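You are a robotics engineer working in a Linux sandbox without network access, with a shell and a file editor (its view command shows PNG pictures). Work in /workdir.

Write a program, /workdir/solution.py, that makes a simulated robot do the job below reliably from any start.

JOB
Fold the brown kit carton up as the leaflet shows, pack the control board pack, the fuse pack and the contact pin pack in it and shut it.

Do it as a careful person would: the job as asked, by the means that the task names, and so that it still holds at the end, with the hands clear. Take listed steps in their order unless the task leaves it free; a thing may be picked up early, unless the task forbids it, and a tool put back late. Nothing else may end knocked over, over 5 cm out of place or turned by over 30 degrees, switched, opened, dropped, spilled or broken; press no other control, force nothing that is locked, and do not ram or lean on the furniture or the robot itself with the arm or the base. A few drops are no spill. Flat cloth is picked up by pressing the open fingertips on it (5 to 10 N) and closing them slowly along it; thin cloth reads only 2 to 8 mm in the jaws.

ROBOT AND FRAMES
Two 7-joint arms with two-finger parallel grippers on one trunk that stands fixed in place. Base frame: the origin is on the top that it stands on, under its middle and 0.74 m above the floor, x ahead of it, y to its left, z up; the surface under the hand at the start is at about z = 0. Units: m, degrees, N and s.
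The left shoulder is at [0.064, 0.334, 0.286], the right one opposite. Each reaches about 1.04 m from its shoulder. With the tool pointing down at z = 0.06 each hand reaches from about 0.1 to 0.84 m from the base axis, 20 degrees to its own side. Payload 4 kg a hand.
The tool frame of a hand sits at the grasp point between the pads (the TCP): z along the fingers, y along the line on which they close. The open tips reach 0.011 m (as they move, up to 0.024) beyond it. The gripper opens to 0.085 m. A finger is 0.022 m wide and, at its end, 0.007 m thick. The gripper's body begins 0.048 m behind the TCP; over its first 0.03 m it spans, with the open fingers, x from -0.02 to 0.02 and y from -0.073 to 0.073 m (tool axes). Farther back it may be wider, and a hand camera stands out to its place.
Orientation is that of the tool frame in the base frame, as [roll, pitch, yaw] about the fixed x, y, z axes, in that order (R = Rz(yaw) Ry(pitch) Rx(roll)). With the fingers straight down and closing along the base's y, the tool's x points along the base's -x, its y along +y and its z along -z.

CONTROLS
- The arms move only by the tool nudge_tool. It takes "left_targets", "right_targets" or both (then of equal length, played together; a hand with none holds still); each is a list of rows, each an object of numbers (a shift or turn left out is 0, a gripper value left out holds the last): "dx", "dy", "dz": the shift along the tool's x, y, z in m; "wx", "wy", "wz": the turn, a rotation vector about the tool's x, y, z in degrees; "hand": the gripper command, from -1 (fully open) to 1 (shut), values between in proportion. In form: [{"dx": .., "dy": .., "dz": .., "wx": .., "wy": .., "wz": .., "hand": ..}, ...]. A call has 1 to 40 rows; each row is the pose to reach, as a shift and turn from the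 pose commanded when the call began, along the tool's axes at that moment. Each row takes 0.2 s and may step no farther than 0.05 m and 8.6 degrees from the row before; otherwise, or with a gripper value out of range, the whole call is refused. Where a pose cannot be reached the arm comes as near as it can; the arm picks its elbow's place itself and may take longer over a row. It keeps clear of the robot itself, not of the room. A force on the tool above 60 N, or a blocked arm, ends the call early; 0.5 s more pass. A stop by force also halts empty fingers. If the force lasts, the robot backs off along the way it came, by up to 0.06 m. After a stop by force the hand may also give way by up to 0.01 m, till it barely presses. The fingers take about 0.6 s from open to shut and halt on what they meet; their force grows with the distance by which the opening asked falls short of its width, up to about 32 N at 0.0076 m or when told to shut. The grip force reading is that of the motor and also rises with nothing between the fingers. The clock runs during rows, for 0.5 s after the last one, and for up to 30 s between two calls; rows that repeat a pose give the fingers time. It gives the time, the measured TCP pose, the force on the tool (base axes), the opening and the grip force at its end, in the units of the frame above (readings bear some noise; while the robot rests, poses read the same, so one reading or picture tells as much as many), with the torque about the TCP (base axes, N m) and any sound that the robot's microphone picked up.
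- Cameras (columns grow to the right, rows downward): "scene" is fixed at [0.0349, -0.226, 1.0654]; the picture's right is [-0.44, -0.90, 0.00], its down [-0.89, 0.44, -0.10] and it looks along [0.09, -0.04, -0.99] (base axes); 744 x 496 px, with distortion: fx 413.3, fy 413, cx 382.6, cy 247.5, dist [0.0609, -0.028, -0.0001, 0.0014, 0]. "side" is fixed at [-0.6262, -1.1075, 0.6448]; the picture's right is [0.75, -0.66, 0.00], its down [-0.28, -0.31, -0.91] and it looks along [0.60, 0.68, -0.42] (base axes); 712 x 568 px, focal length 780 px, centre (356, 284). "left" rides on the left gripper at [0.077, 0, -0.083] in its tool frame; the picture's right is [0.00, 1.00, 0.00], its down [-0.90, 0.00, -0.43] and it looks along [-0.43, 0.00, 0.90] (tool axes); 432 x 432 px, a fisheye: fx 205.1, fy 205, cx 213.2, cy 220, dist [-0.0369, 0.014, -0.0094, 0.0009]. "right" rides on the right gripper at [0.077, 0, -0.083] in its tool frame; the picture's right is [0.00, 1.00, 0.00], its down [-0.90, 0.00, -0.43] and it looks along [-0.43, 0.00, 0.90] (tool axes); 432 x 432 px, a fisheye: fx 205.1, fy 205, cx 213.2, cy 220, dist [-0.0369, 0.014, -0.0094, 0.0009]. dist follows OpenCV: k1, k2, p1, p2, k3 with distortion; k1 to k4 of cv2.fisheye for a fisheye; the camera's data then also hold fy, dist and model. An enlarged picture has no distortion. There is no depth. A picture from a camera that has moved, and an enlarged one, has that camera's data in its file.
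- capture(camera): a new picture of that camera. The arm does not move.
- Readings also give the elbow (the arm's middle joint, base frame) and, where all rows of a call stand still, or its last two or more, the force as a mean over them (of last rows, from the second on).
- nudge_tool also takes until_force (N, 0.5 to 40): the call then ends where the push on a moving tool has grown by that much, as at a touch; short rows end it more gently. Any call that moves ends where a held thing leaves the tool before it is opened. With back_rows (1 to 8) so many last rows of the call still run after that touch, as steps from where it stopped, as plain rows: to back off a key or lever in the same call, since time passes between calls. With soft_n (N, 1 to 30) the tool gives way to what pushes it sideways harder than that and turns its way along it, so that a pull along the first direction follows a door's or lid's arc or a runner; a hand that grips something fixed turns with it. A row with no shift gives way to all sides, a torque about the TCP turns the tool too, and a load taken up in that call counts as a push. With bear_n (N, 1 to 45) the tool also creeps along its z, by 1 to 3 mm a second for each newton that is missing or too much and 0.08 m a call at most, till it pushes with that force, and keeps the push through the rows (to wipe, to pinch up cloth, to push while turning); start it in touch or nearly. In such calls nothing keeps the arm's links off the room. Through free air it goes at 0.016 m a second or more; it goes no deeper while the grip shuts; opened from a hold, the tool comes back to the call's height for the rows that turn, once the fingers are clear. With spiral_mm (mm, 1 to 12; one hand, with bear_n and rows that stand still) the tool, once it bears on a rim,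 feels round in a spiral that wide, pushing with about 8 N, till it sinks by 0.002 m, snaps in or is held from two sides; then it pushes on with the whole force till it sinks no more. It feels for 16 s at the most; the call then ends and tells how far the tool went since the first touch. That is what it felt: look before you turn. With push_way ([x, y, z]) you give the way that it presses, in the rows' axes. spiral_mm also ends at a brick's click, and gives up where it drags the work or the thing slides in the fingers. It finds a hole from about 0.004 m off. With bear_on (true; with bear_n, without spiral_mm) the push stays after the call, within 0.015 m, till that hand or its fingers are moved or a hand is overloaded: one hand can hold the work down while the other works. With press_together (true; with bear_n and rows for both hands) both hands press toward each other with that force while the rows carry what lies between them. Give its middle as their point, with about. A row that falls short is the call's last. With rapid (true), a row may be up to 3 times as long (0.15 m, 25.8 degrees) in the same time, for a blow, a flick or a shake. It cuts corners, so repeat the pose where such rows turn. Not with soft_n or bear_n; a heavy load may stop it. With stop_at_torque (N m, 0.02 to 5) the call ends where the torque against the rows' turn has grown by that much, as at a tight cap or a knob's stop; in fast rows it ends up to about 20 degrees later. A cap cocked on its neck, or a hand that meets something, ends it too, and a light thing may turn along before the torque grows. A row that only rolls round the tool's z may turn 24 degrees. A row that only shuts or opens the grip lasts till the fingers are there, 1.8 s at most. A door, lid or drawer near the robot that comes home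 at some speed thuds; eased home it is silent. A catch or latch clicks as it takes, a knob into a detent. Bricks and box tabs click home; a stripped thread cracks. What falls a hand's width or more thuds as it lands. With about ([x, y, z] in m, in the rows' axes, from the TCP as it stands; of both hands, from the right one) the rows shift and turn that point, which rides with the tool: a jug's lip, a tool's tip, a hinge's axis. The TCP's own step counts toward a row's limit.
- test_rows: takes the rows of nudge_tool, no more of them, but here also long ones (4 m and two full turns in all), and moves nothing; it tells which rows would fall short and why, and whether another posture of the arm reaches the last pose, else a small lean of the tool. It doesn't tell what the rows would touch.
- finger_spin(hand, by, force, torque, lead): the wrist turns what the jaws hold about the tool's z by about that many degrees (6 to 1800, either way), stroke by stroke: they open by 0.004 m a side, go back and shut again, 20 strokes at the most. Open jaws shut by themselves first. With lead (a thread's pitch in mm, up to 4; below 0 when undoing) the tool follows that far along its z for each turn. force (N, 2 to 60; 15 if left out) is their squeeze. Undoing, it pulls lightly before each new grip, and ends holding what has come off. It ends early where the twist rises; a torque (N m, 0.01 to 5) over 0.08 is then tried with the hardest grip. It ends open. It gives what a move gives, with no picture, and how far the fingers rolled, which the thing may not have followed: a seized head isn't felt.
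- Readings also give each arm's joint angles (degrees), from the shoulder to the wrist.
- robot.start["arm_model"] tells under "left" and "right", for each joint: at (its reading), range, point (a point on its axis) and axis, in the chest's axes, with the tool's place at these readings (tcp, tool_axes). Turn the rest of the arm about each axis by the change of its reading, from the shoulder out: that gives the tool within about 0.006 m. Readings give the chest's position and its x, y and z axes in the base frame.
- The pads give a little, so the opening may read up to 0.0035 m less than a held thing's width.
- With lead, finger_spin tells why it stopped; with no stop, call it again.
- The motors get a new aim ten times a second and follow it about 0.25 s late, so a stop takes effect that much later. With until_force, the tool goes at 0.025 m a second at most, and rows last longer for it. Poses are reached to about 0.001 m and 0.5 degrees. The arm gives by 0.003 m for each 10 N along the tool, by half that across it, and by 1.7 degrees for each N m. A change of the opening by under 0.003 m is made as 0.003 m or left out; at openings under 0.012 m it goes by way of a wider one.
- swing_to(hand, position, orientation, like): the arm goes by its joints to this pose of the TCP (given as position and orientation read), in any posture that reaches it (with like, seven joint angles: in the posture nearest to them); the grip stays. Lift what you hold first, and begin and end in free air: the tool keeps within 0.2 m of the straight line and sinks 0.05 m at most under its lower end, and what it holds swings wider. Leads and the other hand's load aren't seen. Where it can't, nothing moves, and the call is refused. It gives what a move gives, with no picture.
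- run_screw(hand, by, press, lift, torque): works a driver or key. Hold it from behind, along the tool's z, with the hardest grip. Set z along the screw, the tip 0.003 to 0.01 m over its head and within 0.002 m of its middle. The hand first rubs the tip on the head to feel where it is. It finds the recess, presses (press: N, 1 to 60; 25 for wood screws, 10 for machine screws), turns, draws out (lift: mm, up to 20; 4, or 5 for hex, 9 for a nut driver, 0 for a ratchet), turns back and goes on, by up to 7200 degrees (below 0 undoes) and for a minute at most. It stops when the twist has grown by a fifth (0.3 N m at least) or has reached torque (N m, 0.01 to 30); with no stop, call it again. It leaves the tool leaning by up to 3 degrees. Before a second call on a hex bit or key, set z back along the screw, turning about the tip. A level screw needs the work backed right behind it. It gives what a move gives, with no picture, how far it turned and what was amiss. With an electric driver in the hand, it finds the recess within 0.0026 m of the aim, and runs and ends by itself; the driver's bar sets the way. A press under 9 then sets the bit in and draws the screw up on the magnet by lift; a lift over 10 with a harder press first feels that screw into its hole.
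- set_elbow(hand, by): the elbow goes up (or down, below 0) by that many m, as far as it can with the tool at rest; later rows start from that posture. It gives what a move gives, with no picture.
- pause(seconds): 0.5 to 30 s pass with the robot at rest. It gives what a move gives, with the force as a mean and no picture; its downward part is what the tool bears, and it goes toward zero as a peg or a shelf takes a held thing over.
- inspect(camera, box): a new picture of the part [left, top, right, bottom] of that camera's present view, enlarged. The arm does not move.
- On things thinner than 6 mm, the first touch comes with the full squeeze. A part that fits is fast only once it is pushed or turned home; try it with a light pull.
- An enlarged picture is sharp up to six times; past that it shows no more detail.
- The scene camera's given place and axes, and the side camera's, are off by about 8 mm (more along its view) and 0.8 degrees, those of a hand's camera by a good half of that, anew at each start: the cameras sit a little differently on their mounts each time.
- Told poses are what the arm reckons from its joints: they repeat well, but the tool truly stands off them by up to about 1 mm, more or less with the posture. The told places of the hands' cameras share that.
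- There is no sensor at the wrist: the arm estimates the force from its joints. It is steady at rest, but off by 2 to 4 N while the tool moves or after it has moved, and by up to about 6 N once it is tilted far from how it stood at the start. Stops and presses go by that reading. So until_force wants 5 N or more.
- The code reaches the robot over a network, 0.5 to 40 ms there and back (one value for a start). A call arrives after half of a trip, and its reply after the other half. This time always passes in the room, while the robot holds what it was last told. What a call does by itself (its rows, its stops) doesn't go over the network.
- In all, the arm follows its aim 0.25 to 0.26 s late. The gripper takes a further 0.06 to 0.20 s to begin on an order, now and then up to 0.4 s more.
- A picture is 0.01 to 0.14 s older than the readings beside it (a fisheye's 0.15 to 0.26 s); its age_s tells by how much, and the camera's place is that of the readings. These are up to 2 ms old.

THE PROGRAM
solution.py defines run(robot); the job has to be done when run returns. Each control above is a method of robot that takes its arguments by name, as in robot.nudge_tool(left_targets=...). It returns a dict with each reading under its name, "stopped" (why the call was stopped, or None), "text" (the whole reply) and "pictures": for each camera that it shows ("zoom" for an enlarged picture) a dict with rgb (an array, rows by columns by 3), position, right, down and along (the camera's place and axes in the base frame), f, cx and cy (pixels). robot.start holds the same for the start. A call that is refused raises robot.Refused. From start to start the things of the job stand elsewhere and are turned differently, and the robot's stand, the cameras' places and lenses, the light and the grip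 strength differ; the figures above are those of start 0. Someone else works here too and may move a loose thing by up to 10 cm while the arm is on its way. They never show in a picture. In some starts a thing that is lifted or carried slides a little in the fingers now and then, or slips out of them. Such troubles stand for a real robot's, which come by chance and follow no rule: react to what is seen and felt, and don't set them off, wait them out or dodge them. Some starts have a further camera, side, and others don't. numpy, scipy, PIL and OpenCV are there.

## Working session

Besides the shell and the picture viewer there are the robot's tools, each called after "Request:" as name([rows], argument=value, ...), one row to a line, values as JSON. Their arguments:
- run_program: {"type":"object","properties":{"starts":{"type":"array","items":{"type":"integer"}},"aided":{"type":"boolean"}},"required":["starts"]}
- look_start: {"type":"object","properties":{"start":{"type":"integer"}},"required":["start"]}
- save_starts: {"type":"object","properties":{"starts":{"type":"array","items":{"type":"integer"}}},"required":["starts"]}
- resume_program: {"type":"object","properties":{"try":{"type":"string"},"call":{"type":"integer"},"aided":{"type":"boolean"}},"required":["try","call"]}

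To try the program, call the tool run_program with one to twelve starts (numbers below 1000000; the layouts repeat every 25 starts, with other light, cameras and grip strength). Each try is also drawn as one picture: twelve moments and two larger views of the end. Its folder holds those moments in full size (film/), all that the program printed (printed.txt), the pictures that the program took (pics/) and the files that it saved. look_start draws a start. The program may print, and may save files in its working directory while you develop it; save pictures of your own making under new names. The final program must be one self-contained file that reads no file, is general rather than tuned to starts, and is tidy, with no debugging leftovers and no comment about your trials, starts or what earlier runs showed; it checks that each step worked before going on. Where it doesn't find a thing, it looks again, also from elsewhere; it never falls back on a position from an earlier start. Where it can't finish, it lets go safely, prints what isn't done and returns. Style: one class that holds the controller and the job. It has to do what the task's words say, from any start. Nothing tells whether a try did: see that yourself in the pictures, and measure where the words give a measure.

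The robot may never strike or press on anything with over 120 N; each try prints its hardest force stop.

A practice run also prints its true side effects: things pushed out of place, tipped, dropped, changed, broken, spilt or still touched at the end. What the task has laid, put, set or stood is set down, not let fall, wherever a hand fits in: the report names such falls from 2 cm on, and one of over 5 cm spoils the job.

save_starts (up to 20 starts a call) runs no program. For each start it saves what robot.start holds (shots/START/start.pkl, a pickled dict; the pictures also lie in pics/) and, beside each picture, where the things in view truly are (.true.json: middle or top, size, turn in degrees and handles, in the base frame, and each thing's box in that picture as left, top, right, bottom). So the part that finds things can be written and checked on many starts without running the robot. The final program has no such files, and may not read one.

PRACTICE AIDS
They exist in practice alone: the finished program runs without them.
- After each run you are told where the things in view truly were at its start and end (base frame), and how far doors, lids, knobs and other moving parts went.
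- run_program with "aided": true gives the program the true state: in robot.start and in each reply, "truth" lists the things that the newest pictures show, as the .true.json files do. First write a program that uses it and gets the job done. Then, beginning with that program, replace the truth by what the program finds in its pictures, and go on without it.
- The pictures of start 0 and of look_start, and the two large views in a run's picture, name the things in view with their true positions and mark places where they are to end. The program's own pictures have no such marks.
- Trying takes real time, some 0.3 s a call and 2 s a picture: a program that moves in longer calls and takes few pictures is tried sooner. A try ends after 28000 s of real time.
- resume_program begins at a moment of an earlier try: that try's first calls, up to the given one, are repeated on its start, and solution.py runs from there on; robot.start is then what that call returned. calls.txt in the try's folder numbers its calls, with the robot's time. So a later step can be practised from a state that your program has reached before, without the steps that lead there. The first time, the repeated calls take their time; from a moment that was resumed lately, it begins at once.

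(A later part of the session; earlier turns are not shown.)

```bash
cd /workdir; for s in 28 67 25; do echo "=== $s"; awk '/== back/,0' runs/069_start$s/log.txt | cut -c1-190 | head -48; done
```

```text
=== 28
#501 t843 c63 == back r 0.0 0.0 u c1.8 pin -0.05,-0.01 0.2 -0.2 v c0.6
  #521 nudge_tool ['the left wrist leant on something, up to 9 N']
  #522 pause ['the left wrist leant on something, up to 10 N']
#529 t889 c64  moved7 [ 0.269 -0.074] 2 err [-0.1  0.8] -0.2 {'back': (37, 34)} 
#559 t942 c67 packed board [-35. -15.]
#586 t988 c70 packed fuse [33. 43.]
#610 t1024 c72 packed pin [ 38. -23.]
#610 t1024 c72 == lid l -0.2 -0.3 v c2.7 pin 0.03,-0.08 -0.2 0.6 u c-0.1
   w [999, -1, 55] [-0.  -1.2] -0.2   #630 t1046 c73 l tip [ 18.6 311.3  32.8] lag [-0.2 -0.3 -0.3] F [-0. -2. -1.] w 0.0853 
   w [91, 43, 56] [-0.1 -1. ] -0.3   #632 t1055 c73 l tip [ 19.1  18.1 103. ] lag [ 2.7 -0.4 19.3] F [-7. 11. 41.] w 0.079 
   w [91, 42, 56] [ 0.1 -1.7] -0.5   #634 t1057 c73 l tip [19.4 45.5 72.5] lag [4.2 4.6 7.3] F [ 2. 15. 18.] w 0.0809 
   w [91, 42, 56] [ -1.2 -33.7] 0.8   #636 t1059 c73 r tip [  28.5 -117.3   68.5] lag [ 0.  -0.4 -0.2] F [-0. -1. -2.] w 0.0 
   w [90, 39, 56] [ -4.7 -43.8] -2.2   #638 t1060 c73 l tip [15.6 41.9 66.8] lag [ 0.3 -0.2  0.2] F [-1. -1.  1.] w 0.0853 
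   w [90, 36, 73] [ -4.4 -44.2] -2.0   #640 t1062 c73 r tip [ 29.8 -96.  107. ] lag [-0.1 -0.3  0.1] F [-0. -4.  1.] w 0.0 
   w [88, 34, 122] [ -4.7 -44.1] -2.2   #642 t1064 c73 r tip [ 28.7 -66.   85.6] lag [ 0.3 -0.8 -0.4] F [ 0. -4. -2.] w 0.0 
   w [90, 42, 136] [ -3.5 -44.9] -1.5   #644 t1067 c73 l tip [19.  39.4 60.6] lag [ 2.5 -0.1  8.1] F [-3.  4. 18.] w 0.0856 
  #644 t1067 c73 r tip [ 28.6 -72.1  58.1] lag [-0.2 -1.8  2.3] F [-3. -7.  6.] w 0.0 
   w [91, 42, 62] [ -3.5 -44.9] -1.5   #646 t1069 c73 r tip [  28.6 -120.4  106.1] lag [0.1 0.1 0.3] F [-0. -1. -0.] w 0.0 
   w [63, 24, 999] [-18.9 -99.5] -9.2   #648 t1071 c73 l tip [15.8 41.6 66.5] lag [ 0.5 -0.5 -0. ] F [-3.  1. -4.] w 0.0849 
   w [63, 24, 62] [-18.9 -99.7] -9.3   #650 t1072 c73 r tip [ 30.2 -95.4 106.6] lag [ 0.2  0.3 -0.3] F [ 0. -2. -2.] w 0.0 
   w [63, 24, 62] [-18.9 -99.7] -9.3   #652 t1076 c73 r tip [ 28.5 -61.5  86. ] lag [-0.   0.7 -0. ] F [ 0. -2. -0.] w 0.0 
   w [45, 50, 79] [ -10.4 -113.7] -1.5   #654 t1078 c73 l tip [17.2 39.6 52.5] lag [ 0.8 -0.1  0.2] F [-1. -0. -4.] w 0.0849 
  #654 t1078 c73 r tip [ 29.5 -66.9  58.9] lag [0.8 0.4 3. ] F [-1. -0.  6.] w 0.0 
   w [59, 28, 73] [  -9.6 -113.7] -1.5   #656 t1080 c73 r tip [  28.3 -117.8  106.2] lag [-0.2 -0.3  0.4] F [ 0. -0. -1.] w 0.0 
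   w [62, 28, 73] [  -9.6 -113.9] -1.7   #658 t1082 c73 l tip [17.1 35.7 47.3] lag [ 0.4 -0.4  0.3] F [ 2. -2. -1.] w 0.0853 
   w [67, 29, 73] [  -9.7 -114.2] -1.6   #660 t1083 c73 l tip [18.1 31.8 38.7] lag [ 0.6 -1.  -0.2] F [-0. -0.  1.] w 0.0853 
   w [63, 28, 73] [  -9.7 -114.4] -1.6   #663 t1090 c73 l tip [ 18.   37.4 126.6] lag [ 0.5 -0.5  0.1] F [ 1. -2. -1.] w 0.0853 
#678 t1110 c89 TRACK FAILED the carton does not look as it should
#678 t1110 c89 BADVISION moved467 [ 0.265 -0.194] 1 err [-0.4 -0. ] -179.8 {'back': (88, 62), 'lid': (91, 28), 'flap': (91, 73)} shots6
#678 t1110 c89 == lid l -0.0 -0.3 v c1.9 pin 0.03,-0.08 -0.2 0.6 u c-0.2
#698 t1145 c100  moved80 [ 0.225 -0.263] 7 err [ 0.2 -0.8] 0.2 {'flap': (54, 72)} shots6
#698 t1145 c101 == lid l -0.2 -0.3 v c2.2 pin 0.03,-0.08 -0.0 0.6 u c-0.5
#706 t1163 c101  track [ 0.225 -0.263] 7 err [-0.3  1. ] 0.4 {'flap': (54, 72)} 
#713 t1168 c101  track [ 0.225 -0.263] 7 err [-0.5  1.6] 0.4 {'flap': (54, 72)} 
   w [999, 22, 72] [ 0.2 -1.6] -0.4   #715 t1170 c101 l tip [ 18.9 280.9  77.1] lag [ 0.1 -0.   0.1] F [-3. -0. -3.] w 0.0853 
   w [91, 42, 72] [ 0.2 -1.8] -0.2   #717 t1177 c101 l tip [ 16.9  13.3 107.1] lag [ 0.6 -5.2 23.5] F [-4. 11. 34.] w 0.0787 
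   w [91, 42, 72] [ 0.2 -1.8] -0.2   #719 t1180 c101 l tip [18.2 41.  80.4] lag [ 3.   0.  14.9] F [ 1. 14. 25.] w 0.0815 
   w [91, 42, 72] [ -0.3 -16.9] 0.4   #721 t1181 c101 r tip [  30.  -117.3   69.4] lag [-0.1 -0.4  0.8] F [-1. -0. -2.] w 0.0 
   w [90, 41, 72] [ -4.  -40.4] -3.9   #723 t1182 c101 l tip [15.6 42.1 66.3] lag [ 0.2  0.1 -0.2] F [-2.  1. -1.] w 0.0856 
   w [90, 38, 84] [ -4.2 -42. ] -4.3   #725 t1184 c101 r tip [ 29.5 -96.2 107.3] lag [-0.6 -0.3  0.1] F [ 1. -2.  0.] w 0.0 
   w [89, 38, 132] [ -4.2 -42. ] -4.3   #727 t1187 c101 r tip [ 29.7 -65.5  86.3] lag [-0.3 -0.4  0.7] F [ 1. -3. -0.] w 0.0 
   w [88, 44, 132] [ -4.2 -42. ] -4.3   #729 t1189 c101 l tip [18.1 35.5 66.8] lag [ 1.6 -3.8 14.2] F [-4.  5. 19.] w 0.0856 
  #729 t1189 c101 r tip [ 30.2 -70.4  56.2] lag [ 0.2 -0.1  0.5] F [ 0. -3.  1.] w 0.0 
   w [89, 43, 76] [ -4.  -42.4] -4.6   #731 t1192 c101 r tip [  30.  -120.7  105.9] lag [-0.1 -0.3  0.3] F [-0.  0. -1.] w 0.0 
   w [87, 35, 76] [ -7.6 -52.6] -6.4   #733 t1194 c101 l tip [15.7 42.  66.2] lag [ 0.3 -0.1 -0.3] F [-0.  0. -1.] w 0.0853 
   w [87, 35, 76] [ -7.8 -52.6] -6.2   #735 t1195 c101 r tip [ 29.7 -96.2 107.4] lag [-0.3 -0.4  0.2] F [-1. -1. -1.] w 0.0 
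   w [84, 31, 118] [ -8.7 -53.2] -6.4   #737 t1199 c101 r tip [ 30.3 -62.3  85.2] lag [ 0.3 -0.2 -0.4] F [ 1. -3. -1.] w 0.0 
   w [78, 51, 137] [ -7.8 -54.4] -5.6   #739 t1202 c101 l tip [17.4 40.2 57.3] lag [1.  0.7 4.9] F [-1.  6.  7.] w 0.0849 
=== 67
#496 t820 c50 == back r 0.0 0.0 u c1.6 pin -0.05,-0.01 0.2 -0.2 v c0.6
  #516 nudge_tool ['the left wrist leant on something, up to 8 N']
  #517 pause ['the left wrist leant on something, up to 5 N']
  #518 nudge_tool ['the left wrist leant on something, up to 4 N']
#524 t867 c51  track [ 0.246 -0.074] 1 err [1.1 1.6] 0.0 {'back': (37, 35)} 
  #534 nudge_tool ['stopped in row 5 (right hand): the held thing left the tool; the commanded pose is now the measured one']
  #534 t883 c52 r tip [   3.8 -497.   102.9] lag [0. 0. 0.] F [ 1.  1. -2.] w 0.0468 SHORT
  pack err board scene [-1.3  2.6] 0.9
#553 t907 c53  track [ 0.246 -0.072] 1 err [0.6 1.3] -0.0 {'near wing': (87, 70)} 
#559 t915 c53 packed board [-35. -12.]
#580 t957 c55 aside fuse [ 0.26 -0.51]
  pack err fuse scene [-4.7  1.2] 0.0
  #590 nudge_tool ['stopped in row 5 (right hand): the held thing left the tool; the commanded pose is now the measured one']
  #590 t968 c55 r tip [   4.8 -439.7  105.6] lag [0. 0. 0.] F [ 0. -0. -1.] w 0.0512 SHORT
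  pack err fuse scene [1.1 1.5] 6.1
#614 t996 c56 packed fuse [32. 47.]
  #626 swing_to ['heard: thud', 'stopped (right hand): the held thing left the tool; the commanded pose is now the measured one']
#656 t1061 c57 packed pin [ 37. -19.]
#656 t1061 c57 == lid l -0.2 -0.3 v c3.3 pin 0.03,-0.08 -0.2 0.6 u c0.3
#666 t1078 c58  track [ 0.246 -0.072] 1 err [-0.3  1.3] -0.2 {'near wing': (85, 70)} 
   w [999, -1, 39] [-0.  -1.7] 0.2   #675 t1085 c58 l tip [ 18.2 313.7  27.4] lag [-0.6 -0.4 -0.1] F [4. 0. 0.] w 0.0852 
   w [91, 43, 49] [ 0.1 -1.7] 0.2   #677 t1093 c58 l tip [ 18.8  17.5 102.7] lag [ 2.3 -1.1 18.9] F [-1. 13. 47.] w 0.0792 
   w [91, 58, 49] [ 0.1 -1.7] 0.2   #679 t1096 c58 l tip [15.7 43.9 66.3] lag [ 0.4  2.  -0. ] F [3. 9. 5.] w 0.0844 
   w [90, 56, 49] [  0.7 -19.1] -1.4   #681 t1098 c58 r tip [  28.3 -117.3   68.5] lag [-0.2 -0.4 -0.2] F [1. 1. 1.] w 0.0 
   w [90, 56, 49] [  0.3 -18.9] -1.9   #683 t1098 c58 l tip [15.6 42.4 67.3] lag [0.3 0.3 0.8] F [2. 4. 4.] w 0.0852 
   w [88, 54, 68] [  0.6 -18.9] -1.9   #685 t1100 c58 r tip [ 28.9 -99.4 113.8] lag [-1.  -2.   0.3] F [-2. -5. -2.] w 0.0 
   w [88, 57, 131] [  0.6 -18.4] -1.8   #687 t1105 c58 r tip [ 28.9 -66.   86.4] lag [ 0.4 -0.8  0.5] F [ 2. -3.  1.] w 0.0 
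   w [87, 72, 120] [  1.5 -11.4] -2.6   #689 t1107 c58 l tip [17.9 39.8 57.8] lag [1.4 0.3 5.3] F [ 2.  5. 14.] w 0.086 
  #689 t1107 c58 r tip [ 28.  -73.2  55.2] lag [-0.4 -2.7 -0.7] F [-0. -6.  2.] w 0.0 
   w [88, 76, 91] [  1.2 -11.3] -2.6   #691 t1110 c58 r tip [  28.1 -120.9  106. ] lag [-0.4 -0.4  0.1] F [0. 1. 0.] w 0.0 
   w [88, 76, 92] [  1.2 -11.3] -2.6   #693 t1111 c58 l tip [17.8 35.7 53.8] lag [ 1.1 -0.2  6.8] F [ 1.  5. 16.] w 0.0856 
   w [87, 62, 69] [ -0.4 -15.3] -3.9   #695 t1112 c58 l tip [15.4 42.  67. ] lag [ 0.  -0.1  0.5] F [3. 1. 2.] w 0.0852 
   w [87, 62, 69] [ -0.4 -15.3] -3.9   #697 t1113 c58 r tip [ 29.9 -96.6 113. ] lag [-0.1  0.6 -0.6] F [ 0. -0.  1.] w 0.0 
   w [87, 64, 129] [-1.  -7.4] -4.2   #699 t1118 c58 r tip [ 28.4 -63.   86.4] lag [-0.1 -0.8  0.4] F [ 0. -4.  3.] w 0.0 
   w [87, 78, 117] [ 0.6 -0.8] -4.5   #701 t1120 c58 l tip [17.3 39.9 54.7] lag [0.8 0.3 2.3] F [1. 5. 6.] w 0.0868 
  #701 t1120 c58 r tip [ 28.1 -68.8  55.5] lag [-0.4 -1.3 -0.4] F [ 1. -5.  2.] w 0.0 
   w [87, 79, 93] [ 0.5 -1.4] -4.4   #703 t1123 c58 r tip [  28.1 -117.9  105.6] lag [-0.4 -0.4 -0.3] F [ 1.  1. -0.] w 0.0 
   w [87, 84, 92] [-0.2 -4.7] -4.8   #705 t1124 c58 l tip [16.9 35.8 47.8] lag [ 0.2 -0.3  0.8] F [2. 4. 5.] w 0.086 
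   w [88, 92, 88] [-0.3 -6.4] -4.8   #707 t1125 c58 l tip [17.3 32.3 40.9] lag [-0.2 -0.5  2. ] F [2. 4. 7.] w 0.0864 
   w [88, 91, 89] [-0.3 -6.4] -4.8   #710 t1133 c58 l tip [ 17.7  38.  126.8] lag [0.2 0.1 0.3] F [2. 0. 2.] w 0.0852 
#725 t1153 c71  moved14 [ 0.246 -0.086] -4 err [-1.   0.2] -0.4 {'back': (88, 88), 'lid': (89, 91), 'flap': (91, 89), 'far wing': (82, 88)} shots6
#727 t1160 c71 END
=== 25
#675 t1091 c84 == back l -0.0 0.3 u c4.2 pin -0.05,-0.01 0.0 0.0 u c1.1
#702 t1127 c84  track [ 0.208 -0.004] 1 err [3.5 0.5] -0.4 {'back': (38, 36)} 
#702 t1127 c87 station lid [0.27  0.035] -12 
#711 t1143 c87  track [ 0.208 -0.004] 1 err [2.2 1.3] -0.2  
#719 t1154 c87  track [0.259 0.031] -11 err [2.1 2.2] -0.1 {'back': (39, 34)} 
#725 t1158 c87  track [0.259 0.031] -11 err [2.  2.5] -0.1  
#733 t1166 c88  track [0.266 0.033] -12 err [2.1 2.8] -0.1 {'back': (38, 33)} 
#760 t1209 c91 packed board [-34. -13.]
  #762 swing_to ['stopped (right hand): the arm was blocked; the commanded pose is now the measured one']
  #763 swing_to ['stopped (right hand): the force on the tool passed its limit at 60 N (the readings are from after the stop); the commanded pose is now the measured one']
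#782 t1246 c94 BADVISION track [0.266 0.033] -12 err [2.4 3.4] -0.1  
  pack err fuse right [1.  1.2] -2.5
#788 t1254 c94 packed fuse [34. 46.]
  #790 swing_to ['stopped (right hand): the force on the tool passed its limit at 63 N (the readings are from after the stop); the commanded pose is now the measured one']
  #791 swing_to ['stopped (right hand): the force on the tool passed its limit at 60 N (the readings are from after the stop); the commanded pose is now the measured one']
  #792 swing_to ['stopped (right hand): the force on the tool passed its limit at 60 N (the readings are from after the stop); the commanded pose is now the measured one']
  #793 swing_to ['stopped (right hand): the force on the tool passed its limit at 60 N (the readings are from after the stop); the commanded pose is now the measured one']
#820 t1305 c97 packed pin [ 38. -23.]
#820 t1305 c97 == lid r -0.4 -0.3 v c4.7 pin 0.03,-0.08 0.0 0.6 u c-0.1
   w [999, 0, 53] [-0.5 -0.7] 0.0   #842 t1335 c98 r tip [  9.4 314.4  29.3] lag [-0.3 -0.2 -0.1] F [0. 1. 4.] w 0.0852 
   w [90, 64, 53] [-0.5 -0.7] 0.1   #844 t1344 c98 r tip [14.3 20.2 89.4] lag [0.  0.3 0.8] F [1. 1. 2.] w 0.0852 
   w [90, 64, 53] [-0.7 -0.7] 0.1   #846 t1346 c98 r tip [11.  42.6 69.8] lag [-0.2  0.6  0.3] F [0. 1. 2.] w 0.0852 
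   w [90, 64, 53] [-0.7 -0.6] 0.1   #848 t1348 c98 l tip [  29.7 -116.8   68.1] lag [-0.3  0.1 -0.5] F [-1.  1.  0.] w 0.0 
   w [90, 64, 53] [0.1 1.1] 0.7   #850 t1349 c98 r tip [11.3 42.8 70.1] lag [0.1 0.7 0.6] F [-0.  2.  1.] w 0.0852 
   w [90, 64, 53] [0.1 1.1] 0.7   #852 t1350 c98 l tip [ 30.1 -96.2 109. ] lag [0.1 0.2 0.2] F [-1.  1. -0.] w 0.0 
   w [88, 66, 104] [0.1 1.1] 0.7   #854 t1354 c98 l tip [ 29.8 -66.9  84.7] lag [-0.1 -1.7 -0.9] F [-1. -4.  0.] w 0.0 
   w [87, 83, 103] [0.6 1. ] 0.1   #856 t1356 c98 r tip [13.5 41.7 55.9] lag [-0.2  2.   0.7] F [-0.  3.  5.] w 0.0852 
  #856 t1356 c98 l tip [ 30.2 -71.5  55.7] lag [ 0.1 -1.   0.1] F [-0. -4.  2.] w 0.0 
   w [87, 83, 92] [ 0.4 -0.2] 0.2   #858 t1358 c98 l tip [  30.5 -120.6  106. ] lag [ 0.4 -0.2  0.4] F [-1.  1.  0.] w 0.0 
   w [88, 85, 93] [ 0.4 -2.2] 0.2   #860 t1359 c98 r tip [14.3 36.6 50.4] lag [-0.   0.5  0.5] F [-1.  3.  4.] w 0.0852 
   w [90, 92, 88] [ 0.2 -4.2] 0.9   #862 t1361 c98 r tip [15.8 32.5 42.6] lag [ 0.1 -0.3  1.1] F [0. 2. 3.] w 0.0852 
   w [89, 93, 87] [ 0.2 -4.5] 0.9   #865 t1368 c98 r tip [ 15.4  38.4 129.1] lag [-0.4  0.5 -0. ] F [ 1. -0.  1.] w 0.0852 
#869 t1370 c99  moved6 [0.268 0.041] -11 err [1.1 1.3] -0.4 {'back': (88, 89), 'lid': (89, 93), 'flap': (91, 87)} 
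#871 t1372 c99 END
```

```bash
cd /workdir/dev; cat p2_vision.py
```

```text
    # ------------------------------------------------------------------ pictures

    def view_of(self, camera, picture):
        """Sorts a picture's pixels by colour, once the camera's cast, which the table shows, is taken out."""
        red, green, blue = cv2.split(cv2.GaussianBlur(picture["rgb"].astype(np.float32), (0, 0), 0.6) + 4)
        reddish, bluish = np.log(red / green), np.log(blue / green)
        table = (reddish < -0.17) & (np.abs(bluish) < 0.2) & (green > 45)
        if table.sum() > 3000:
            self.casts[camera] = (np.median(reddish[table]) + 0.38, np.median(bluish[table]) - 0.02, np.median(green[table]))
        to_red, to_blue, light = self.casts.get(camera, (0.0, 0.0, 115.0))
        reddish, bluish = reddish - to_red, bluish - to_blue
        kinds = np.select(
            [green < 0.22 * light, (reddish > 0.14) & (bluish > -0.06), (reddish < -0.25) & (bluish < -0.17),
             (reddish < -0.12) & (bluish > 0.19), reddish < np.where(green > 0.4 * light, -0.2, -0.3), ((reddish > 0.06) | (red > 245)) & (bluish < -0.19),
             (np.abs(reddish) < 0.12) & (np.abs(bluish) < 0.16) & (green > 1.1 * light)],
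            [UNKNOWN, PINK, GREEN, BLUE, TABLE, BROWN, WHITE], UNKNOWN).astype(np.uint8)
        pose = frame(np.column_stack([picture[axis] for axis in ("right", "down", "along")]), picture["position"])
        lens = {key: picture[key] for key in ("f", "fy", "cx", "cy", "dist", "model") if key in picture}
        view = View(camera, pose, lens, picture["rgb"].astype(np.float32), kinds)
        balls = np.concatenate([self.mounts, *(np.column_stack([self.balls_now(hand), RADII]) for hand in HANDS)])
        offsets, robot = balls[:, :3] - pose[:3, 3], np.zeros_like(kinds)
        for pixel, depth, radius in zip(self.pixels(view, balls[:, :3]), offsets @ pose[:3, 2], balls[:, 3]):
            if depth > 0.12:
                cv2.circle(robot, np.clip(pixel, -2000, 2000).astype(int), int(lens["f"] * (radius + 0.02) / depth), 1, -1)
        kinds[(kinds == WHITE) & (robot > 0)] = BY_ARM
        return view

    def look(self, *cameras):
        """Pictures are older than the readings, so the arms first come to rest."""
        self.note(self.robot.pause(seconds=0.5))
        return [self.view_of(camera, self.robot.capture(camera=camera)["pictures"][camera]) for camera in cameras]

    def pixels(self, view, points, error=None):
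        """Where points show in a view, given how far its camera sits off its told pose."""
        error = self.camera_errors[view.camera] if error is None else error
        axes = view.pose[:3, :3] @ Rotation.from_rotvec(error[3:]).as_matrix()
        local = (points - apply(view.pose, error[:3])) @ axes
        lens, k = view.lens, view.lens.get("dist", (0,) * 5)
        if lens.get("model") == "fisheye":
            radius = np.hypot(local[..., :1], local[..., 1:2]) + 1e-9
            angle = np.arctan2(radius, local[..., 2:])
            flat = local[..., :2] / radius * angle * np.polyval([*k[::-1], 1], np.minimum(angle, 1.15) ** 2)
        else:
            flat = local[..., :2] / np.maximum(local[..., 2:], 0.01)
            square = np.minimum((flat ** 2).sum(-1, keepdims=True), 1.5)
            skew = np.array([k[3], k[2]])
            flat = flat * (np.polyval([k[4], k[1], k[0], 1], square) + 2 * (flat @ skew)[..., None]) + square * skew
        return flat * (lens["f"], lens.get("fy", lens["f"])) + (lens["cx"], lens["cy"])

    def kinds_at(self, view, points):
        return sample(view.kinds, self.pixels(view, points))

    def search(self, views, probes, seeds, yaws, pitch):
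        """Places a thing on the table. A probe is some of its points and what each kind of pixel counts there.

        Starts at the seeds, `pitch` apart, with all the yaws. Gives the best pose and its score per point and view.
        """
        points = np.concatenate([probe for probe, _ in probes])
        gains = np.array([[gain.get(kind, 0) for kind in KINDS] for probe, gain in probes for _ in probe], np.float32)
        tries = np.array([(x, y, yaw) for (x, y) in seeds[:, :2] for yaw in yaws])
        steps = np.array(list(product((0, -1, 1), repeat=3))) * (pitch, pitch, yaws[1] - yaws[0])
        for finer in range(6):
            stride = 1 + int(len(tries) * len(points) // 600000)
            some, angles = np.arange(0, len(points), stride), np.radians(tries[:, 2:])
            x, y, z = points[some].T
            placed = np.stack(np.broadcast_arrays(tries[:, :1] + np.cos(angles) * x - np.sin(angles) * y,
                                                  tries[:, 1:2] + np.sin(angles) * x + np.cos(angles) * y, z), -1)
            scores = np.mean([gains[some, self.kinds_at(view, placed)].mean(1) for view in views], axis=0)
            best = tries[np.argsort(-scores)[:6 if finer else 20]]
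            tries = (best[:, None] + steps / 2 ** (finer + 1)).reshape(-1, 3)
        return on_table(*best[0]), scores.max()

    def seeds(self, views, kind, height, pitch, least=0.02):
        """Places on the table, `pitch` apart, round which at least this share of a view is of the kind."""
        stride = int(round(pitch / CELL))
        seen = np.max([self.kinds_at(view, MAP + height * UP) == kind for view in views], axis=0)
        share = cv2.blur(seen.astype(np.float32), (4 * stride + 1,) * 2)
        return MAP[::stride, ::stride][share[::stride, ::stride] > least]

    # ------------------------------------------------------------------ finding things

    def find_carton(self, views):
        """Looks for the carton, as it is folded now, all over the table. Tells whether it is in view."""
        upright, angles = frame(self.carton[:3, :3], CARD / 2 * UP), self.angles
        probes = [(self.carton_points(upright)[::3], {BROWN: 1, TABLE: -1.5})]
        seeds, found = self.seeds(views, BROWN, 0.02, 0.02, 0.15), [(15, self.carton)]
        for first in range(0, 360, 60) if len(seeds) else ():
            self.carton = self.search(views, probes, seeds, np.arange(first, first + 60, 10), 0.02)[0] @ upright
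            agreeing = self.fit(views, (0.02, 0.01, 0.005), {})
            self.angles = angles
            found.append((agreeing / (1 + 10 * self.mismatch(views)), self.carton))
        best = max(found, key=lambda pair: pair[0])
        self.carton = best[1]
        return best is not found[0]

    def find_pack(self, name, views):
        """Looks for a white label in a border of the pack's colour. Tells whether it is in view."""
        kind, (length, width, height) = PACKS[name][:2]
        ground = {TABLE: -1, BROWN: -1}
        probes = [(border(rectangle(length - 0.004, width - 0.004, height), 0.003), {kind: 1.5, **ground}),
                  (border(rectangle(0.74 * length, 0.72 * width, height), 0.003), {WHITE: 1, BY_ARM: 1, kind: 0.3, **ground}),
                  (border(rectangle(length + 0.005, width + 0.005, height), 0.004), {TABLE: 0.5, BROWN: 0.5, WHITE: -0.5})]
        best = (None, 0.45, None)
        for view in views:
            seeds = self.seeds([view], kind, height, 0.01, 0.04)
            if len(seeds):
                found = self.search([view], probes, seeds, np.arange(0, 180, 20), 0.01)
                best = max(best, (*found, view), key=lambda entry: entry[1])
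        pose, _, view = best
        if pose is None:
            return False
        pose[2, 3] = CARD * self.in_carton(pose)
        pose = self.centre_on_label(view, pose, length, width, height)
        self.packs[name] = shifted(pose, 0, 0, 180 * (abs(turn_between(self.packs.get(name, pose), pose)) > 90))
        return True

    def in_carton(self, pose):
        return (np.abs(apply(np.linalg.inv(self.carton), pose[:3, 3])[:2]) < (0.09, 0.075)).all()

    def centre_on_label(self, view, pose, length, width, height):
        """Shifts a pack's pose to where its label stands out most from its border."""
        rings = [border(rectangle(0.88 * length + more, 0.84 * width + more, height), 0.002) for more in (-0.003, 0.003)]
        for pitch in (0.003, 0.0012, 0.0005):
            poses = [shifted(pose, pitch * x, pitch * y, 800 * pitch * yaw) for x, y, yaw in product(range(-3, 4), range(-3, 4), (0, -1, 1))]
            label, rim = (sample(view.colours, self.pixels(view, np.array([apply(one, ring) for one in poses]))).min(-1).mean(1) for ring in rings)
            pose = poses[(label - rim).argmax()] if (label - rim).max() > 12 else pose
        return pose

    def seek_pack(self, name):
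        """Looks for a pack from above, then with the arms out of the way, then from near by all over the table."""
        found = self.find_pack(name, self.look("scene"))
        if not found:
            self.clear_view()
            found = self.find_pack(name, self.look(*self.camera_errors))
        for y, x in product((0, 0.3, -0.3, 0.55, -0.55), (0.25, 0.0)):
            found = found or self.find_pack(name, self.look_from(HANDS, np.array([x, y, 0]), range(0, 360, 45), 0.25))
        if not found:
            raise Stuck(f"the {name} is not to be seen")
        self.update_obstacles()

    def find_leaflet(self, views):
        """The leaflet is white with brown drawings. It stands beyond the carton or behind it, and faces it."""
        views = [view._replace(kinds=view.kinds * ~cv2.dilate(self.cover(view, self.carton, self.angles)[0], None, iterations=4).astype(bool))
                 for view in views]
        middle = LEAFLET.mean(0) * (1, 1, 0)
        face, foot = LEAFLET - middle, np.linspace((-0.015, -0.22, 0), (-0.015, 0.22, 0), 16) - middle
        probes = [(fill(face, 0.05), {WHITE: 0.6, BROWN: 2, TABLE: -2}), (border(face * 0.98, 0.04), {WHITE: 1, BROWN: -1, TABLE: -2}),
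                  (np.concatenate([foot, *(np.linspace(*face[side] * (1, 1.07, 1), 8) for side in ([0, 3], [1, 2]))]), {TABLE: 2, WHITE: -1})]
        seeds = self.seeds(views, BROWN, 0.13, 0.03, 0.01)
        beyond = seeds[:, 0] > self.carton[0, 3]
        found = [self.search(views, probes, some, np.arange(-40, 41, 10) + facing, 0.03)
                 for some, facing in ((seeds[beyond], 0), (seeds[~beyond], 180)) if len(some)]
        if found:
            self.leaflet = apply(max(found, key=lambda pair: pair[1])[0], fill(face, 0.015))

    def map_table(self, views):
        """Marks where the table is bare. The rest of it is taken to bear something low, unless the carton or a pack lies there."""
        for view in views:
            near = np.linalg.norm(MAP[..., :2] - view.pose[:2, 3], axis=-1) < 2.2 * view.pose[2, 3]
            self.bare |= (distance_in(distance_in(near & (self.kinds_at(view, MAP) == TABLE)) < 0.012) < 0.012)
        top = np.zeros(MAP.shape[:2], np.uint8)
        corners = cv2.boxPoints(cv2.minAreaRect(np.argwhere(self.bare)[:, ::-1].astype(np.float32)))
        self.inland = distance_in(cv2.fillConvexPoly(top, np.round(corners).astype(np.int32), 1))
        away = np.ones(MAP.shape[:2], bool)
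        away[cells(np.concatenate([self.carton_points(), *(self.pack_points(name) for name in self.packs)]))] = False
        self.bare |= (distance_in(away) < 0.025) & (self.inland > 0)
        taken = distance_in(distance_in(~self.bare & (self.inland > 0.01)) < 0.012) < 0.012
        self.open = distance_in(~taken)
        self.clutter = MAP[::2, ::2][(taken & (MAP[..., 0] > 0.14))[::2, ::2]] + 0.02 * UP

    # ------------------------------------------------------------------ following the carton

    def cover(self, view, pose, angles):
        """The pixels that the carton covers in a view; and there the outlines of each panel's two faces."""
        faces = np.array([-UP, UP])[:, None] * CARD / 2
        points = np.concatenate([apply(pose @ panel_pose(name, angles), outline + faces) for name, outline in OUTLINES.items()], axis=1)
        outlines = np.split(self.pixels(view, points), np.cumsum([len(outline) for outline in OUTLINES.values()])[:-1], axis=1)
        covered = np.zeros(view.kinds.shape, np.uint8)
        for face in (face for both in outlines for face in both):
            cv2.fillPoly(covered, [np.round(16 * np.clip(face, -2000, 2000)).astype(np.int32)], 1, shift=4)
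        return covered, outlines

    def mismatch(self, views, angles=None):
        """Table seen where the carton should be and card that sticks out beyond it, as a share of the card seen on it."""
        right = wrong = 0.0
        for view in views:
            covered = self.cover(view, self.carton, angles or self.angles)[0]
            count, patches = cv2.connectedComponents((view.kinds == BROWN).astype(np.uint8))
            on_carton = np.bincount(patches[covered > 0], minlength=count)
            on_carton[0] = 0
            beside = cv2.dilate(covered, None, iterations=25) > cv2.dilate(covered, None, iterations=2)
            table = cv2.erode(covered & (view.kinds == TABLE), None)
            weight = 1 / (covered.sum() + 3000)
            right += weight * on_carton.sum()
            wrong += weight * (table.sum() + (on_carton[patches[beside]] > 20).sum())
        return (wrong + 0.001) / (right + 0.001)

    def edges(self, view, pose, angles, reach):
        """Pairs points of the carton's silhouette with the nearest change from card to background within `reach` m.

        For each: its panel's number, its place in the blank, the way outward in the picture and the pixel of the change.
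        """
        covered, outlines = self.cover(view, pose, angles)
        runs = np.concatenate([np.roll(both[0], -1, axis=0) - np.roll(both[0], 1, axis=0) for both in outlines])
        straight = np.concatenate([np.linalg.norm(np.diff(unit(np.diff([np.roll(outline, k, axis=0) for k in (-1, 0, 1)], axis=0)), axis=0)[0],
                                                  axis=1) < 0.05 for outline in OUTLINES.values()])
        usable = np.tile(straight & (np.linalg.norm(runs, axis=1) > 1.5), 2)
        normal = unit(np.concatenate([runs, -runs])[usable, ::-1] * (1, -1))
        panel = np.tile(np.repeat(np.arange(len(outlines)), [both.shape[1] for both in outlines]), 2)[usable]
        place = np.tile(np.concatenate(list(OUTLINES.values())), (2, 1))[usable]
        lower, upper = np.tile(np.concatenate(outlines, axis=1), (1, 2, 1))[:, usable]
        face = np.sign(((upper - lower) * normal).sum(1))[:, None]
        pixel, place = np.where(face > 0, upper, lower), place + face * CARD / 2 * UP
        outer = ~sample(covered, pixel[:, None] + np.array([1.6, 3, 5])[:, None] * normal[:, None]).any(1)
        if not outer.any():
            return panel[:0], place[:0], normal[:0], pixel[:0]
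        panel, place, normal, pixel = panel[outer], place[outer], normal[outer], pixel[outer]
        along = np.arange(-36, 36.1, 0.5)
        kinds = sample(view.kinds, pixel[:, None] + along[:, None] * normal[:, None])
        card, ground = kinds == BROWN, (kinds == TABLE) | (kinds == WHITE)
        scale = view.lens["f"] / np.linalg.norm(apply(pose, place * (1, 0.5, 1)) - view.pose[:3, 3], axis=1)
        good = (card & np.roll(card, 4, axis=1) & ~np.roll(card, -1, axis=1) & np.roll(ground, -6, axis=1) & np.roll(ground, -9, axis=1)
                & (np.abs(along) < np.clip(reach * scale + 1, 2, 29)[:, None]))
        found = good.any(1)
        panel, place, normal = panel[found], place[found], normal[found]
        pixel = pixel[found] + (along[np.where(good[found], np.abs(along), np.inf).argmin(1), None] + 0.5) * normal
        for _ in range(2 * found.any()):
            colours = sample(view.colours, pixel[:, None] + np.linspace(-3, 3, 13)[:, None] * normal[:, None])
            inside, outside = unit(colours[:, :2].mean(1) + 1), colours[:, -2:].mean(1)
            apart_from_card = outside - inside * (outside * inside).sum(1, keepdims=True)
            share = np.einsum("nkc,nc->nk", colours[:, 2:-2], apart_from_card) / ((apart_from_card ** 2).sum(1, keepdims=True) + 1)
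            pixel = pixel + 4.5 * np.clip(0.5 - share.mean(1, keepdims=True), -0.4, 0.4) * normal
        return panel, place, normal, pixel

    def fit(self, views, reaches, doubts, calibrate=False):
        """Adjusts the carton's pose and angles, and if asked the cameras' errors, to the edges in these views.

        `doubts` tells by how many degrees an angle may be off. Gives how many edge points agree.
        """
        cameras = list(self.camera_errors) if calibrate else []
        spread = np.r_[0.02, 0.02, 6, [doubts.get(name, 2.5 if abs(self.angles.get(name, 0)) > 5 else 0.5) for name in PANELS],
                       [0.005, 0.005, 0.007, 0.011, 0.011, 0.011] * len(cameras)]

        def unpack(values):
            values = values * spread
            angles = {name: self.angles.get(name, 0) + change for name, change in zip(PANELS, values[3:])}
            errors = {camera: self.camera_errors[camera] + change for camera, change in zip(cameras, values[3 + len(PANELS):].reshape(-1, 6))}
            return shifted(self.carton, *values[:3]), angles, errors

        def misses(values):
            pose, angles, errors = unpack(values)
            poses = np.array([pose @ panel_pose(name, angles) for name in PANELS])
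            return np.concatenate([((self.pixels(view, np.einsum("nij,nj->ni", poses[panel, :3, :3], place) + poses[panel, :3, 3],
                                                 errors.get(view.camera)) - pixel) * normal).sum(1)
                                   for view, (panel, place, normal, pixel) in zip(views, pairs)])

        values, told = np.zeros(len(spread)), dict(self.camera_errors)
        for reach in reaches:
            pose, angles, errors = unpack(values)
            self.camera_errors = {**told, **errors}
            pairs = [self.edges(view, pose, angles, reach) for view in views]
            self.camera_errors = told
            miss = misses(values)
            effect = np.column_stack([(misses(values + 0.01 * step) - miss) / 0.01 for step in np.eye(len(values))])
            change = np.zeros(len(values))
            for _ in range(8):
                weight = 0.25 / (1 + ((miss + effect @ change) / max(0.7, 200 * reach)) ** 2)
                change = -np.linalg.solve(effect.T @ (weight[:, None] * effect) + np.eye(len(values)), effect.T @ (weight * miss) + values)
            values = values + change
        agreeing = int((np.abs(misses(values)) < 1.5).sum())
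        self.carton, self.angles, errors = unpack(values)
        self.camera_errors = {**told, **errors}
        return agreeing

    def follow(self, views, folded):
        """Brings the carton's pose up to date, with the creases that were just folded. Tells whether the views bear it out."""
        sprung = [{**self.angles, "back": back, "lid": lid, "flap": 55} for back, lid in product(range(25, 90, 12), range(-30, 80, 12))]
        return (self.settle(views, self.angles, folded)
                or "lid" in folded and self.settle(views, min(sprung, key=partial(self.mismatch, views)), folded))

    def settle(self, views, angles, folded):
        """Fits the carton to the views from this guess of its angles, and keeps the result if it is a good one."""
        before, self.angles = (self.carton, self.angles), angles
        for _ in range(4):
            last = self.carton
            self.fit(views, (0.02, 0.012), {})
            self.angles = angles
            if apart(self.carton, last) < 0.003:
                break
        for name in folded:
            def doubt(angle):
                return self.mismatch(views, {**angles, name: angle}) + abs(angle - angles[name]) / 9000

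            self.angles = {**self.angles, name: min([angles[name], *range(-32, max(0, int(angles[name])) + 5, 6)], key=doubt)}
        agreeing = self.fit(views, (0.012, 0.006, 0.003, 0.002), dict.fromkeys(folded, 7))
        if agreeing > 25 and self.mismatch(views) < 0.04:
            return True
        self.carton, self.angles = before
        return False

    def track(self, cameras=HANDS, folded=()):
        """Looks where the carton is now; if these cameras do not show that, with more and from farther away."""
        views = self.look(*cameras)
        if not self.follow(views, folded):
            views += self.look(*(camera for camera in self.camera_errors if camera not in cameras))
            if not self.follow(views, folded) and not (self.find_carton(views) and self.follow(views, folded)):
                self.clear_view()
                views = self.look(*self.camera_errors)
                if not self.find_carton(views):
                    raise Stuck("the carton is not to be seen")
                if not self.follow(views, folded) and not self.follow(views, [name for name in PANELS if self.angles.get(name, 0) > 5]):
                    raise Stuck("the carton does not look as it should")
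        self.update_obstacles()

    # ------------------------------------------------------------------ the first look

    def clear_view(self):
        """Takes both arms out to their sides."""
        self.unpin()
        for hand in HANDS:
            self.park(hand, np.tile([0.3, 0.0, 0.5], (1, len(RADII), 1)))

    def look_from(self, hands, target, yaws, height):
        """Takes a hand's camera to where it looks at the target, and gives what it sees."""
        moves = []
        for hand, yaw, lean, x, y in product(hands, yaws, (0, 18, -18), (-0.06, 0, 0.06, 0.14), (-0.1, 0, 0.1)):
            closing = turn(UP, yaw)[:, 1]
            step = Step(frame(tool_axes(closing, lean * np.cross(closing, UP)), (target[0] + x, target[1] + y, height)), self.aim[hand].width)
            eye, way = apply(step.pose, (0.077, 0, -0.083)), step.pose[:3, :3] @ (-0.2, 0, 1)
            moves.append(Move(hand, [step], (np.linalg.norm(eye - way * eye[2] / way[2] - target) / 0.1) ** 2, None))
        for plan in self.plans(moves, slack=-0.015)[:2]:
            self.make_way(plan)
            if self.travel(plan.move.hand, plan.joints[0]):
                return self.look(plan.move.hand)
        return []

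    def take_stock(self, views):
        self.find_leaflet(views)
        for name in PACKS:
            self.find_pack(name, views)
        self.map_table(views)
        self.update_obstacles()

    def calibrate(self):
        """The flat blank, seen from all round, tells how each camera sits. Gives the views; none if the blank was moved."""
        scene = self.look("scene")
        if not self.find_carton(scene):
            return []
        by_scene, close = self.carton, []
        for hand in HANDS:
            for yaw, height in ((0, 0.13), (90, 0.2), (180, 0.13), (270, 0.2)):
                close += self.look_from([hand], self.at(0, 0.04), (yaw, yaw - 25, yaw + 25), height)
        self.clear_view()
        scene += self.look("scene")
        self.fit(scene[1:], (0.02, 0.008, 0.004), {})
        if np.abs(self.carton - by_scene)[:3, 3].max() > 0.004 or self.mismatch(scene) > 0.15 or not self.find_carton(close):
            return []
        self.camera_errors["scene"] = self.camera_errors["scene"] + np.r_[(self.carton - by_scene)[:3, 3] @ scene[0].pose[:3, :3], 0, 0, 0]
        self.fit(scene + close, (0.015, 0.008, 0.004, 0.003, 0.002), {}, calibrate=True)
        self.angles = dict.fromkeys(PANELS, 0.0)
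        return scene + close if self.mismatch(close) < 0.04 else []

    def survey(self):
        views = [self.view_of("scene", self.robot.start["pictures"]["scene"])]
        if self.find_carton(views):
            self.find_leaflet(views)
            self.update_obstacles()
        self.play({hand: [moved(self.aim[hand], 0.05 * UP)] for hand in HANDS})
        self.clear_view()
        views += self.look("scene")
        if self.find_carton(views[1:]):
            self.find_leaflet(views)
            self.update_obstacles()
        for _ in range(3):
            more = self.calibrate()
            if more:
                if self.across[0] < 0:
                    self.carton = self.carton @ np.diag([-1, 1, 1, 1])
                return self.take_stock(views + more)
        raise Stuck("the flat carton is not to be seen")
```

```bash
cd /workdir; grep -n "leant\|== back" runs/069_start49/log.txt | cut -c1-150 | head -20; grep -c . runs/069_start25/calls.txt; sed -n '136,141p;760,766p;788,796p' runs/069_start25/calls.txt | cut -c1-330; grep -l "leant" runs/069*/log.txt runs/068*/log.txt
```

```text
46:#561 t901 c63 == back r 0.0 0.0 u c1.8 pin -0.05,-0.01 0.2 -0.2 v c0.6
48:#589 t947 c65 == back r 0.0 0.1 u c1.4
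50:#607 t974 c67 == back r 0.0 0.1 u c1.8
57:#658 t1043 c73 == back r 0.0 0.0 u c1.7 pin -0.05,-0.01 0.3 -0.0 v c0.5
65:#718 t1120 c79 == back r -0.0 0.0 u c1.6 pin -0.05,-0.01 0.3 -0.0 v c0.6
70:#764 t1185 c86 == back r 0.0 0.1 u c1.0 pin -0.05,-0.01 0.3 -0.0 v c0.6
871
136 230.2 s swing_to
137 232.0 s nudge_tool
138 234.6 s swing_to
139 236.4 s swing_to
140 238.1 s swing_to
141 240.3 s swing_to
760 1209.4 s capture
761 1212.7 s swing_to
762 1214.4 s swing_to
763 1215.8 s swing_to
764 1218.6 s swing_to
765 1221.3 s swing_to
766 1223.2 s swing_to
788 1254.4 s capture
789 1257.4 s swing_to
790 1258.6 s swing_to
791 1260.1 s swing_to
792 1261.5 s swing_to
793 1263.0 s swing_to
794 1265.3 s swing_to
795 1267.0 s swing_to
796 1268.8 s swing_to
runs/069_start28/log.txt
runs/069_start67/log.txt
```

```bash
cd /workdir; ls runs/069_start25 runs/069_start25/film; sed -n 44,76p runs/069_start49/log.txt | cut -c1-170; cat dev/pv.py dev/st.py; grep -n -i "side effect\|hardest\|touch" runs/069_start25/*.txt | head
```

```text
runs/069_start25:
calls.txt
film
film.png
log.txt
map.pkl
pics
printed.txt
records.pkl
solution.py
state171.pkl
state247.pkl
state276.pkl
state305.pkl
state359.pkl
state402.pkl
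state436.pkl
state457.pkl
state478.pkl
state507.pkl
state572.pkl
state606.pkl
state656.pkl
state702.pkl
state760.pkl
state788.pkl
state820.pkl
state869.pkl

runs/069_start25/film:
00_0s.png
01_66s.png
02_113s.png
03_245s.png
04_377s.png
05_653s.png
06_808s.png
07_1108s.png
08_1335s.png
09_1354s.png
10_1359s.png
11_1372s.png
#527 t841 c60 == far wing r 0.1 -0.0 v c0.5 pin -0.05,0.18 0.4 0.4 v c1.9
#561 t901 c61  track [ 0.245 -0.08 ] 3 err [-1.3 -0.3] -0.3 {'far wing': (89, 88)} 
#561 t901 c63 == back r 0.0 0.0 u c1.8 pin -0.05,-0.01 0.2 -0.2 v c0.6
#589 t947 c64  moved10 [ 0.245 -0.09 ] 0 err [0.1 1.4] 0.3 {'back': (33, 36)} 
#589 t947 c65 == back r 0.0 0.1 u c1.4
#607 t974 c66  moved9 [ 0.245 -0.096] -4 err [ 0.6 -0.3] 0.4 {'back': (33, 37)} 
#607 t974 c67 == back r 0.0 0.1 u c1.8
#625 t1002 c68  moved11 [ 0.245 -0.101] -8 err [ 0.7 -0.6] 0.2 {'back': (32, 37)} 
#625 t1002 c70 station back [ 0.24  -0.075] 0 
#635 t1019 c71  moved6 [ 0.246 -0.095] -8 err [ 0.7 -1.1] -0.2 {'lid': (-16, -22)} 
#643 t1028 c71  moved11 [ 0.24  -0.065] -5 err [ 0.8 -1.4] -0.0 {'lid': (-16, -22)} 
#649 t1033 c71  track [ 0.24  -0.065] -5 err [ 1.  -1.3] -0.0 {'lid': (-16, -22)} 
#658 t1043 c71  track [ 0.239 -0.073] -2 err [ 1.  -1.4] -0.3 {'lid': (-17, -23)} 
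#658 t1043 c73 == back r 0.0 0.0 u c1.7 pin -0.05,-0.01 0.3 -0.0 v c0.5
#667 t1056 c73  track [ 0.239 -0.073] -2 err [-0.1 -1.3] -0.5 {'lid': (-18, -23)} 
#685 t1079 c74  moved15 [ 0.237 -0.087] -7 err [ 0.9 -1.1] 0.4 {'back': (33, 38)} 
#685 t1079 c76 station back [ 0.24  -0.075] 0 
#695 t1096 c77  track [ 0.238 -0.083] -7 err [ 0.7 -2.6] -0.3 {'lid': (-16, -22)} 
#704 t1106 c77  moved8 [ 0.239 -0.07 ] -4 err [ 0.7 -2. ] -0.0 {'lid': (-17, -23)} 
#710 t1110 c77  track [ 0.239 -0.07 ] -4 err [ 0.9 -1.7] -0.0 {'lid': (-17, -23)} 
#718 t1120 c77  track [ 0.239 -0.074] -1 err [ 0.5 -2.1] -0.3 {'lid': (-17, -23)} 
#718 t1120 c79 == back r -0.0 0.0 u c1.6 pin -0.05,-0.01 0.3 -0.0 v c0.6
#746 t1158 c80  moved13 [ 0.237 -0.088] -6 err [ 1.  -0.6] 0.5 {'back': (33, 37)} 
#746 t1158 c83 station back [ 0.27  -0.075] 0 
#755 t1175 c84  moved5 [ 0.239 -0.082] -7 err [ 0.9 -1.9] -0.1 {'lid': (-16, -22)} 
#764 t1185 c84  track [ 0.266 -0.069] -1 err [ 1.1 -1.5] -0.3 {'lid': (-16, -23)} 
#764 t1185 c86 == back r 0.0 0.1 u c1.0 pin -0.05,-0.01 0.3 -0.0 v c0.6
#774 t1200 c86  track [ 0.266 -0.069] -1 err [-0.2 -1.7] -0.4 {'lid': (-18, -23)} 
#792 t1223 c87  moved13 [ 0.264 -0.082] -6 err [ 0.5 -1.2] 0.4 {'back': (32, 38)} 
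Stopped, since the back does not stay folded. Not done: folding the back, making room to shut the carton, packing the control board pack, packing the fuse pack, packing t
#793 t1225 c87 END
# pv.py RUN_START n1,n2.. [height] : pictures taken at those calls -> s1.png
import sys,glob,cv2,numpy as np
D='/workdir/runs/'+sys.argv[1]; Hh=int(sys.argv[3]) if len(sys.argv)>3 else 400
calls=[l.split() for l in open(D+'/calls.txt')]; pics=sorted(f for f in glob.glob(D+'/pics/*.png') if not f.split('/')[-1].startswith('000'))
ns=[int(c[0]) for c in calls if c[3] in('capture','inspect')]
ims=[]
for n in sys.argv[2].split(','):
    f=glob.glob(D+'/film/%s*'%n[1:])[0] if n[0]=='f' else pics[ns.index(int(n))]; im=cv2.imread(f); im=cv2.resize(im,None,fx=Hh/im.shape[0],fy=Hh/im.shape[0],interpolation=cv2.INTER_AREA); cv2.putText(im,n,(5,20),0,.6,(0,0,255),2); ims.append(im)
cv2.imwrite('/workdir/dev/s1.png',np.hstack(ims))
import sys; sys.path.insert(0,'/workdir/dev')
from fake import *
def loaded(run,n):
    i=int(run.split('start')[1]); f=Fake(i%25); f.i=i; d=FakeDev(f); d.load('/workdir/runs/%s/state%d.pkl'%(run,n)); return d
```

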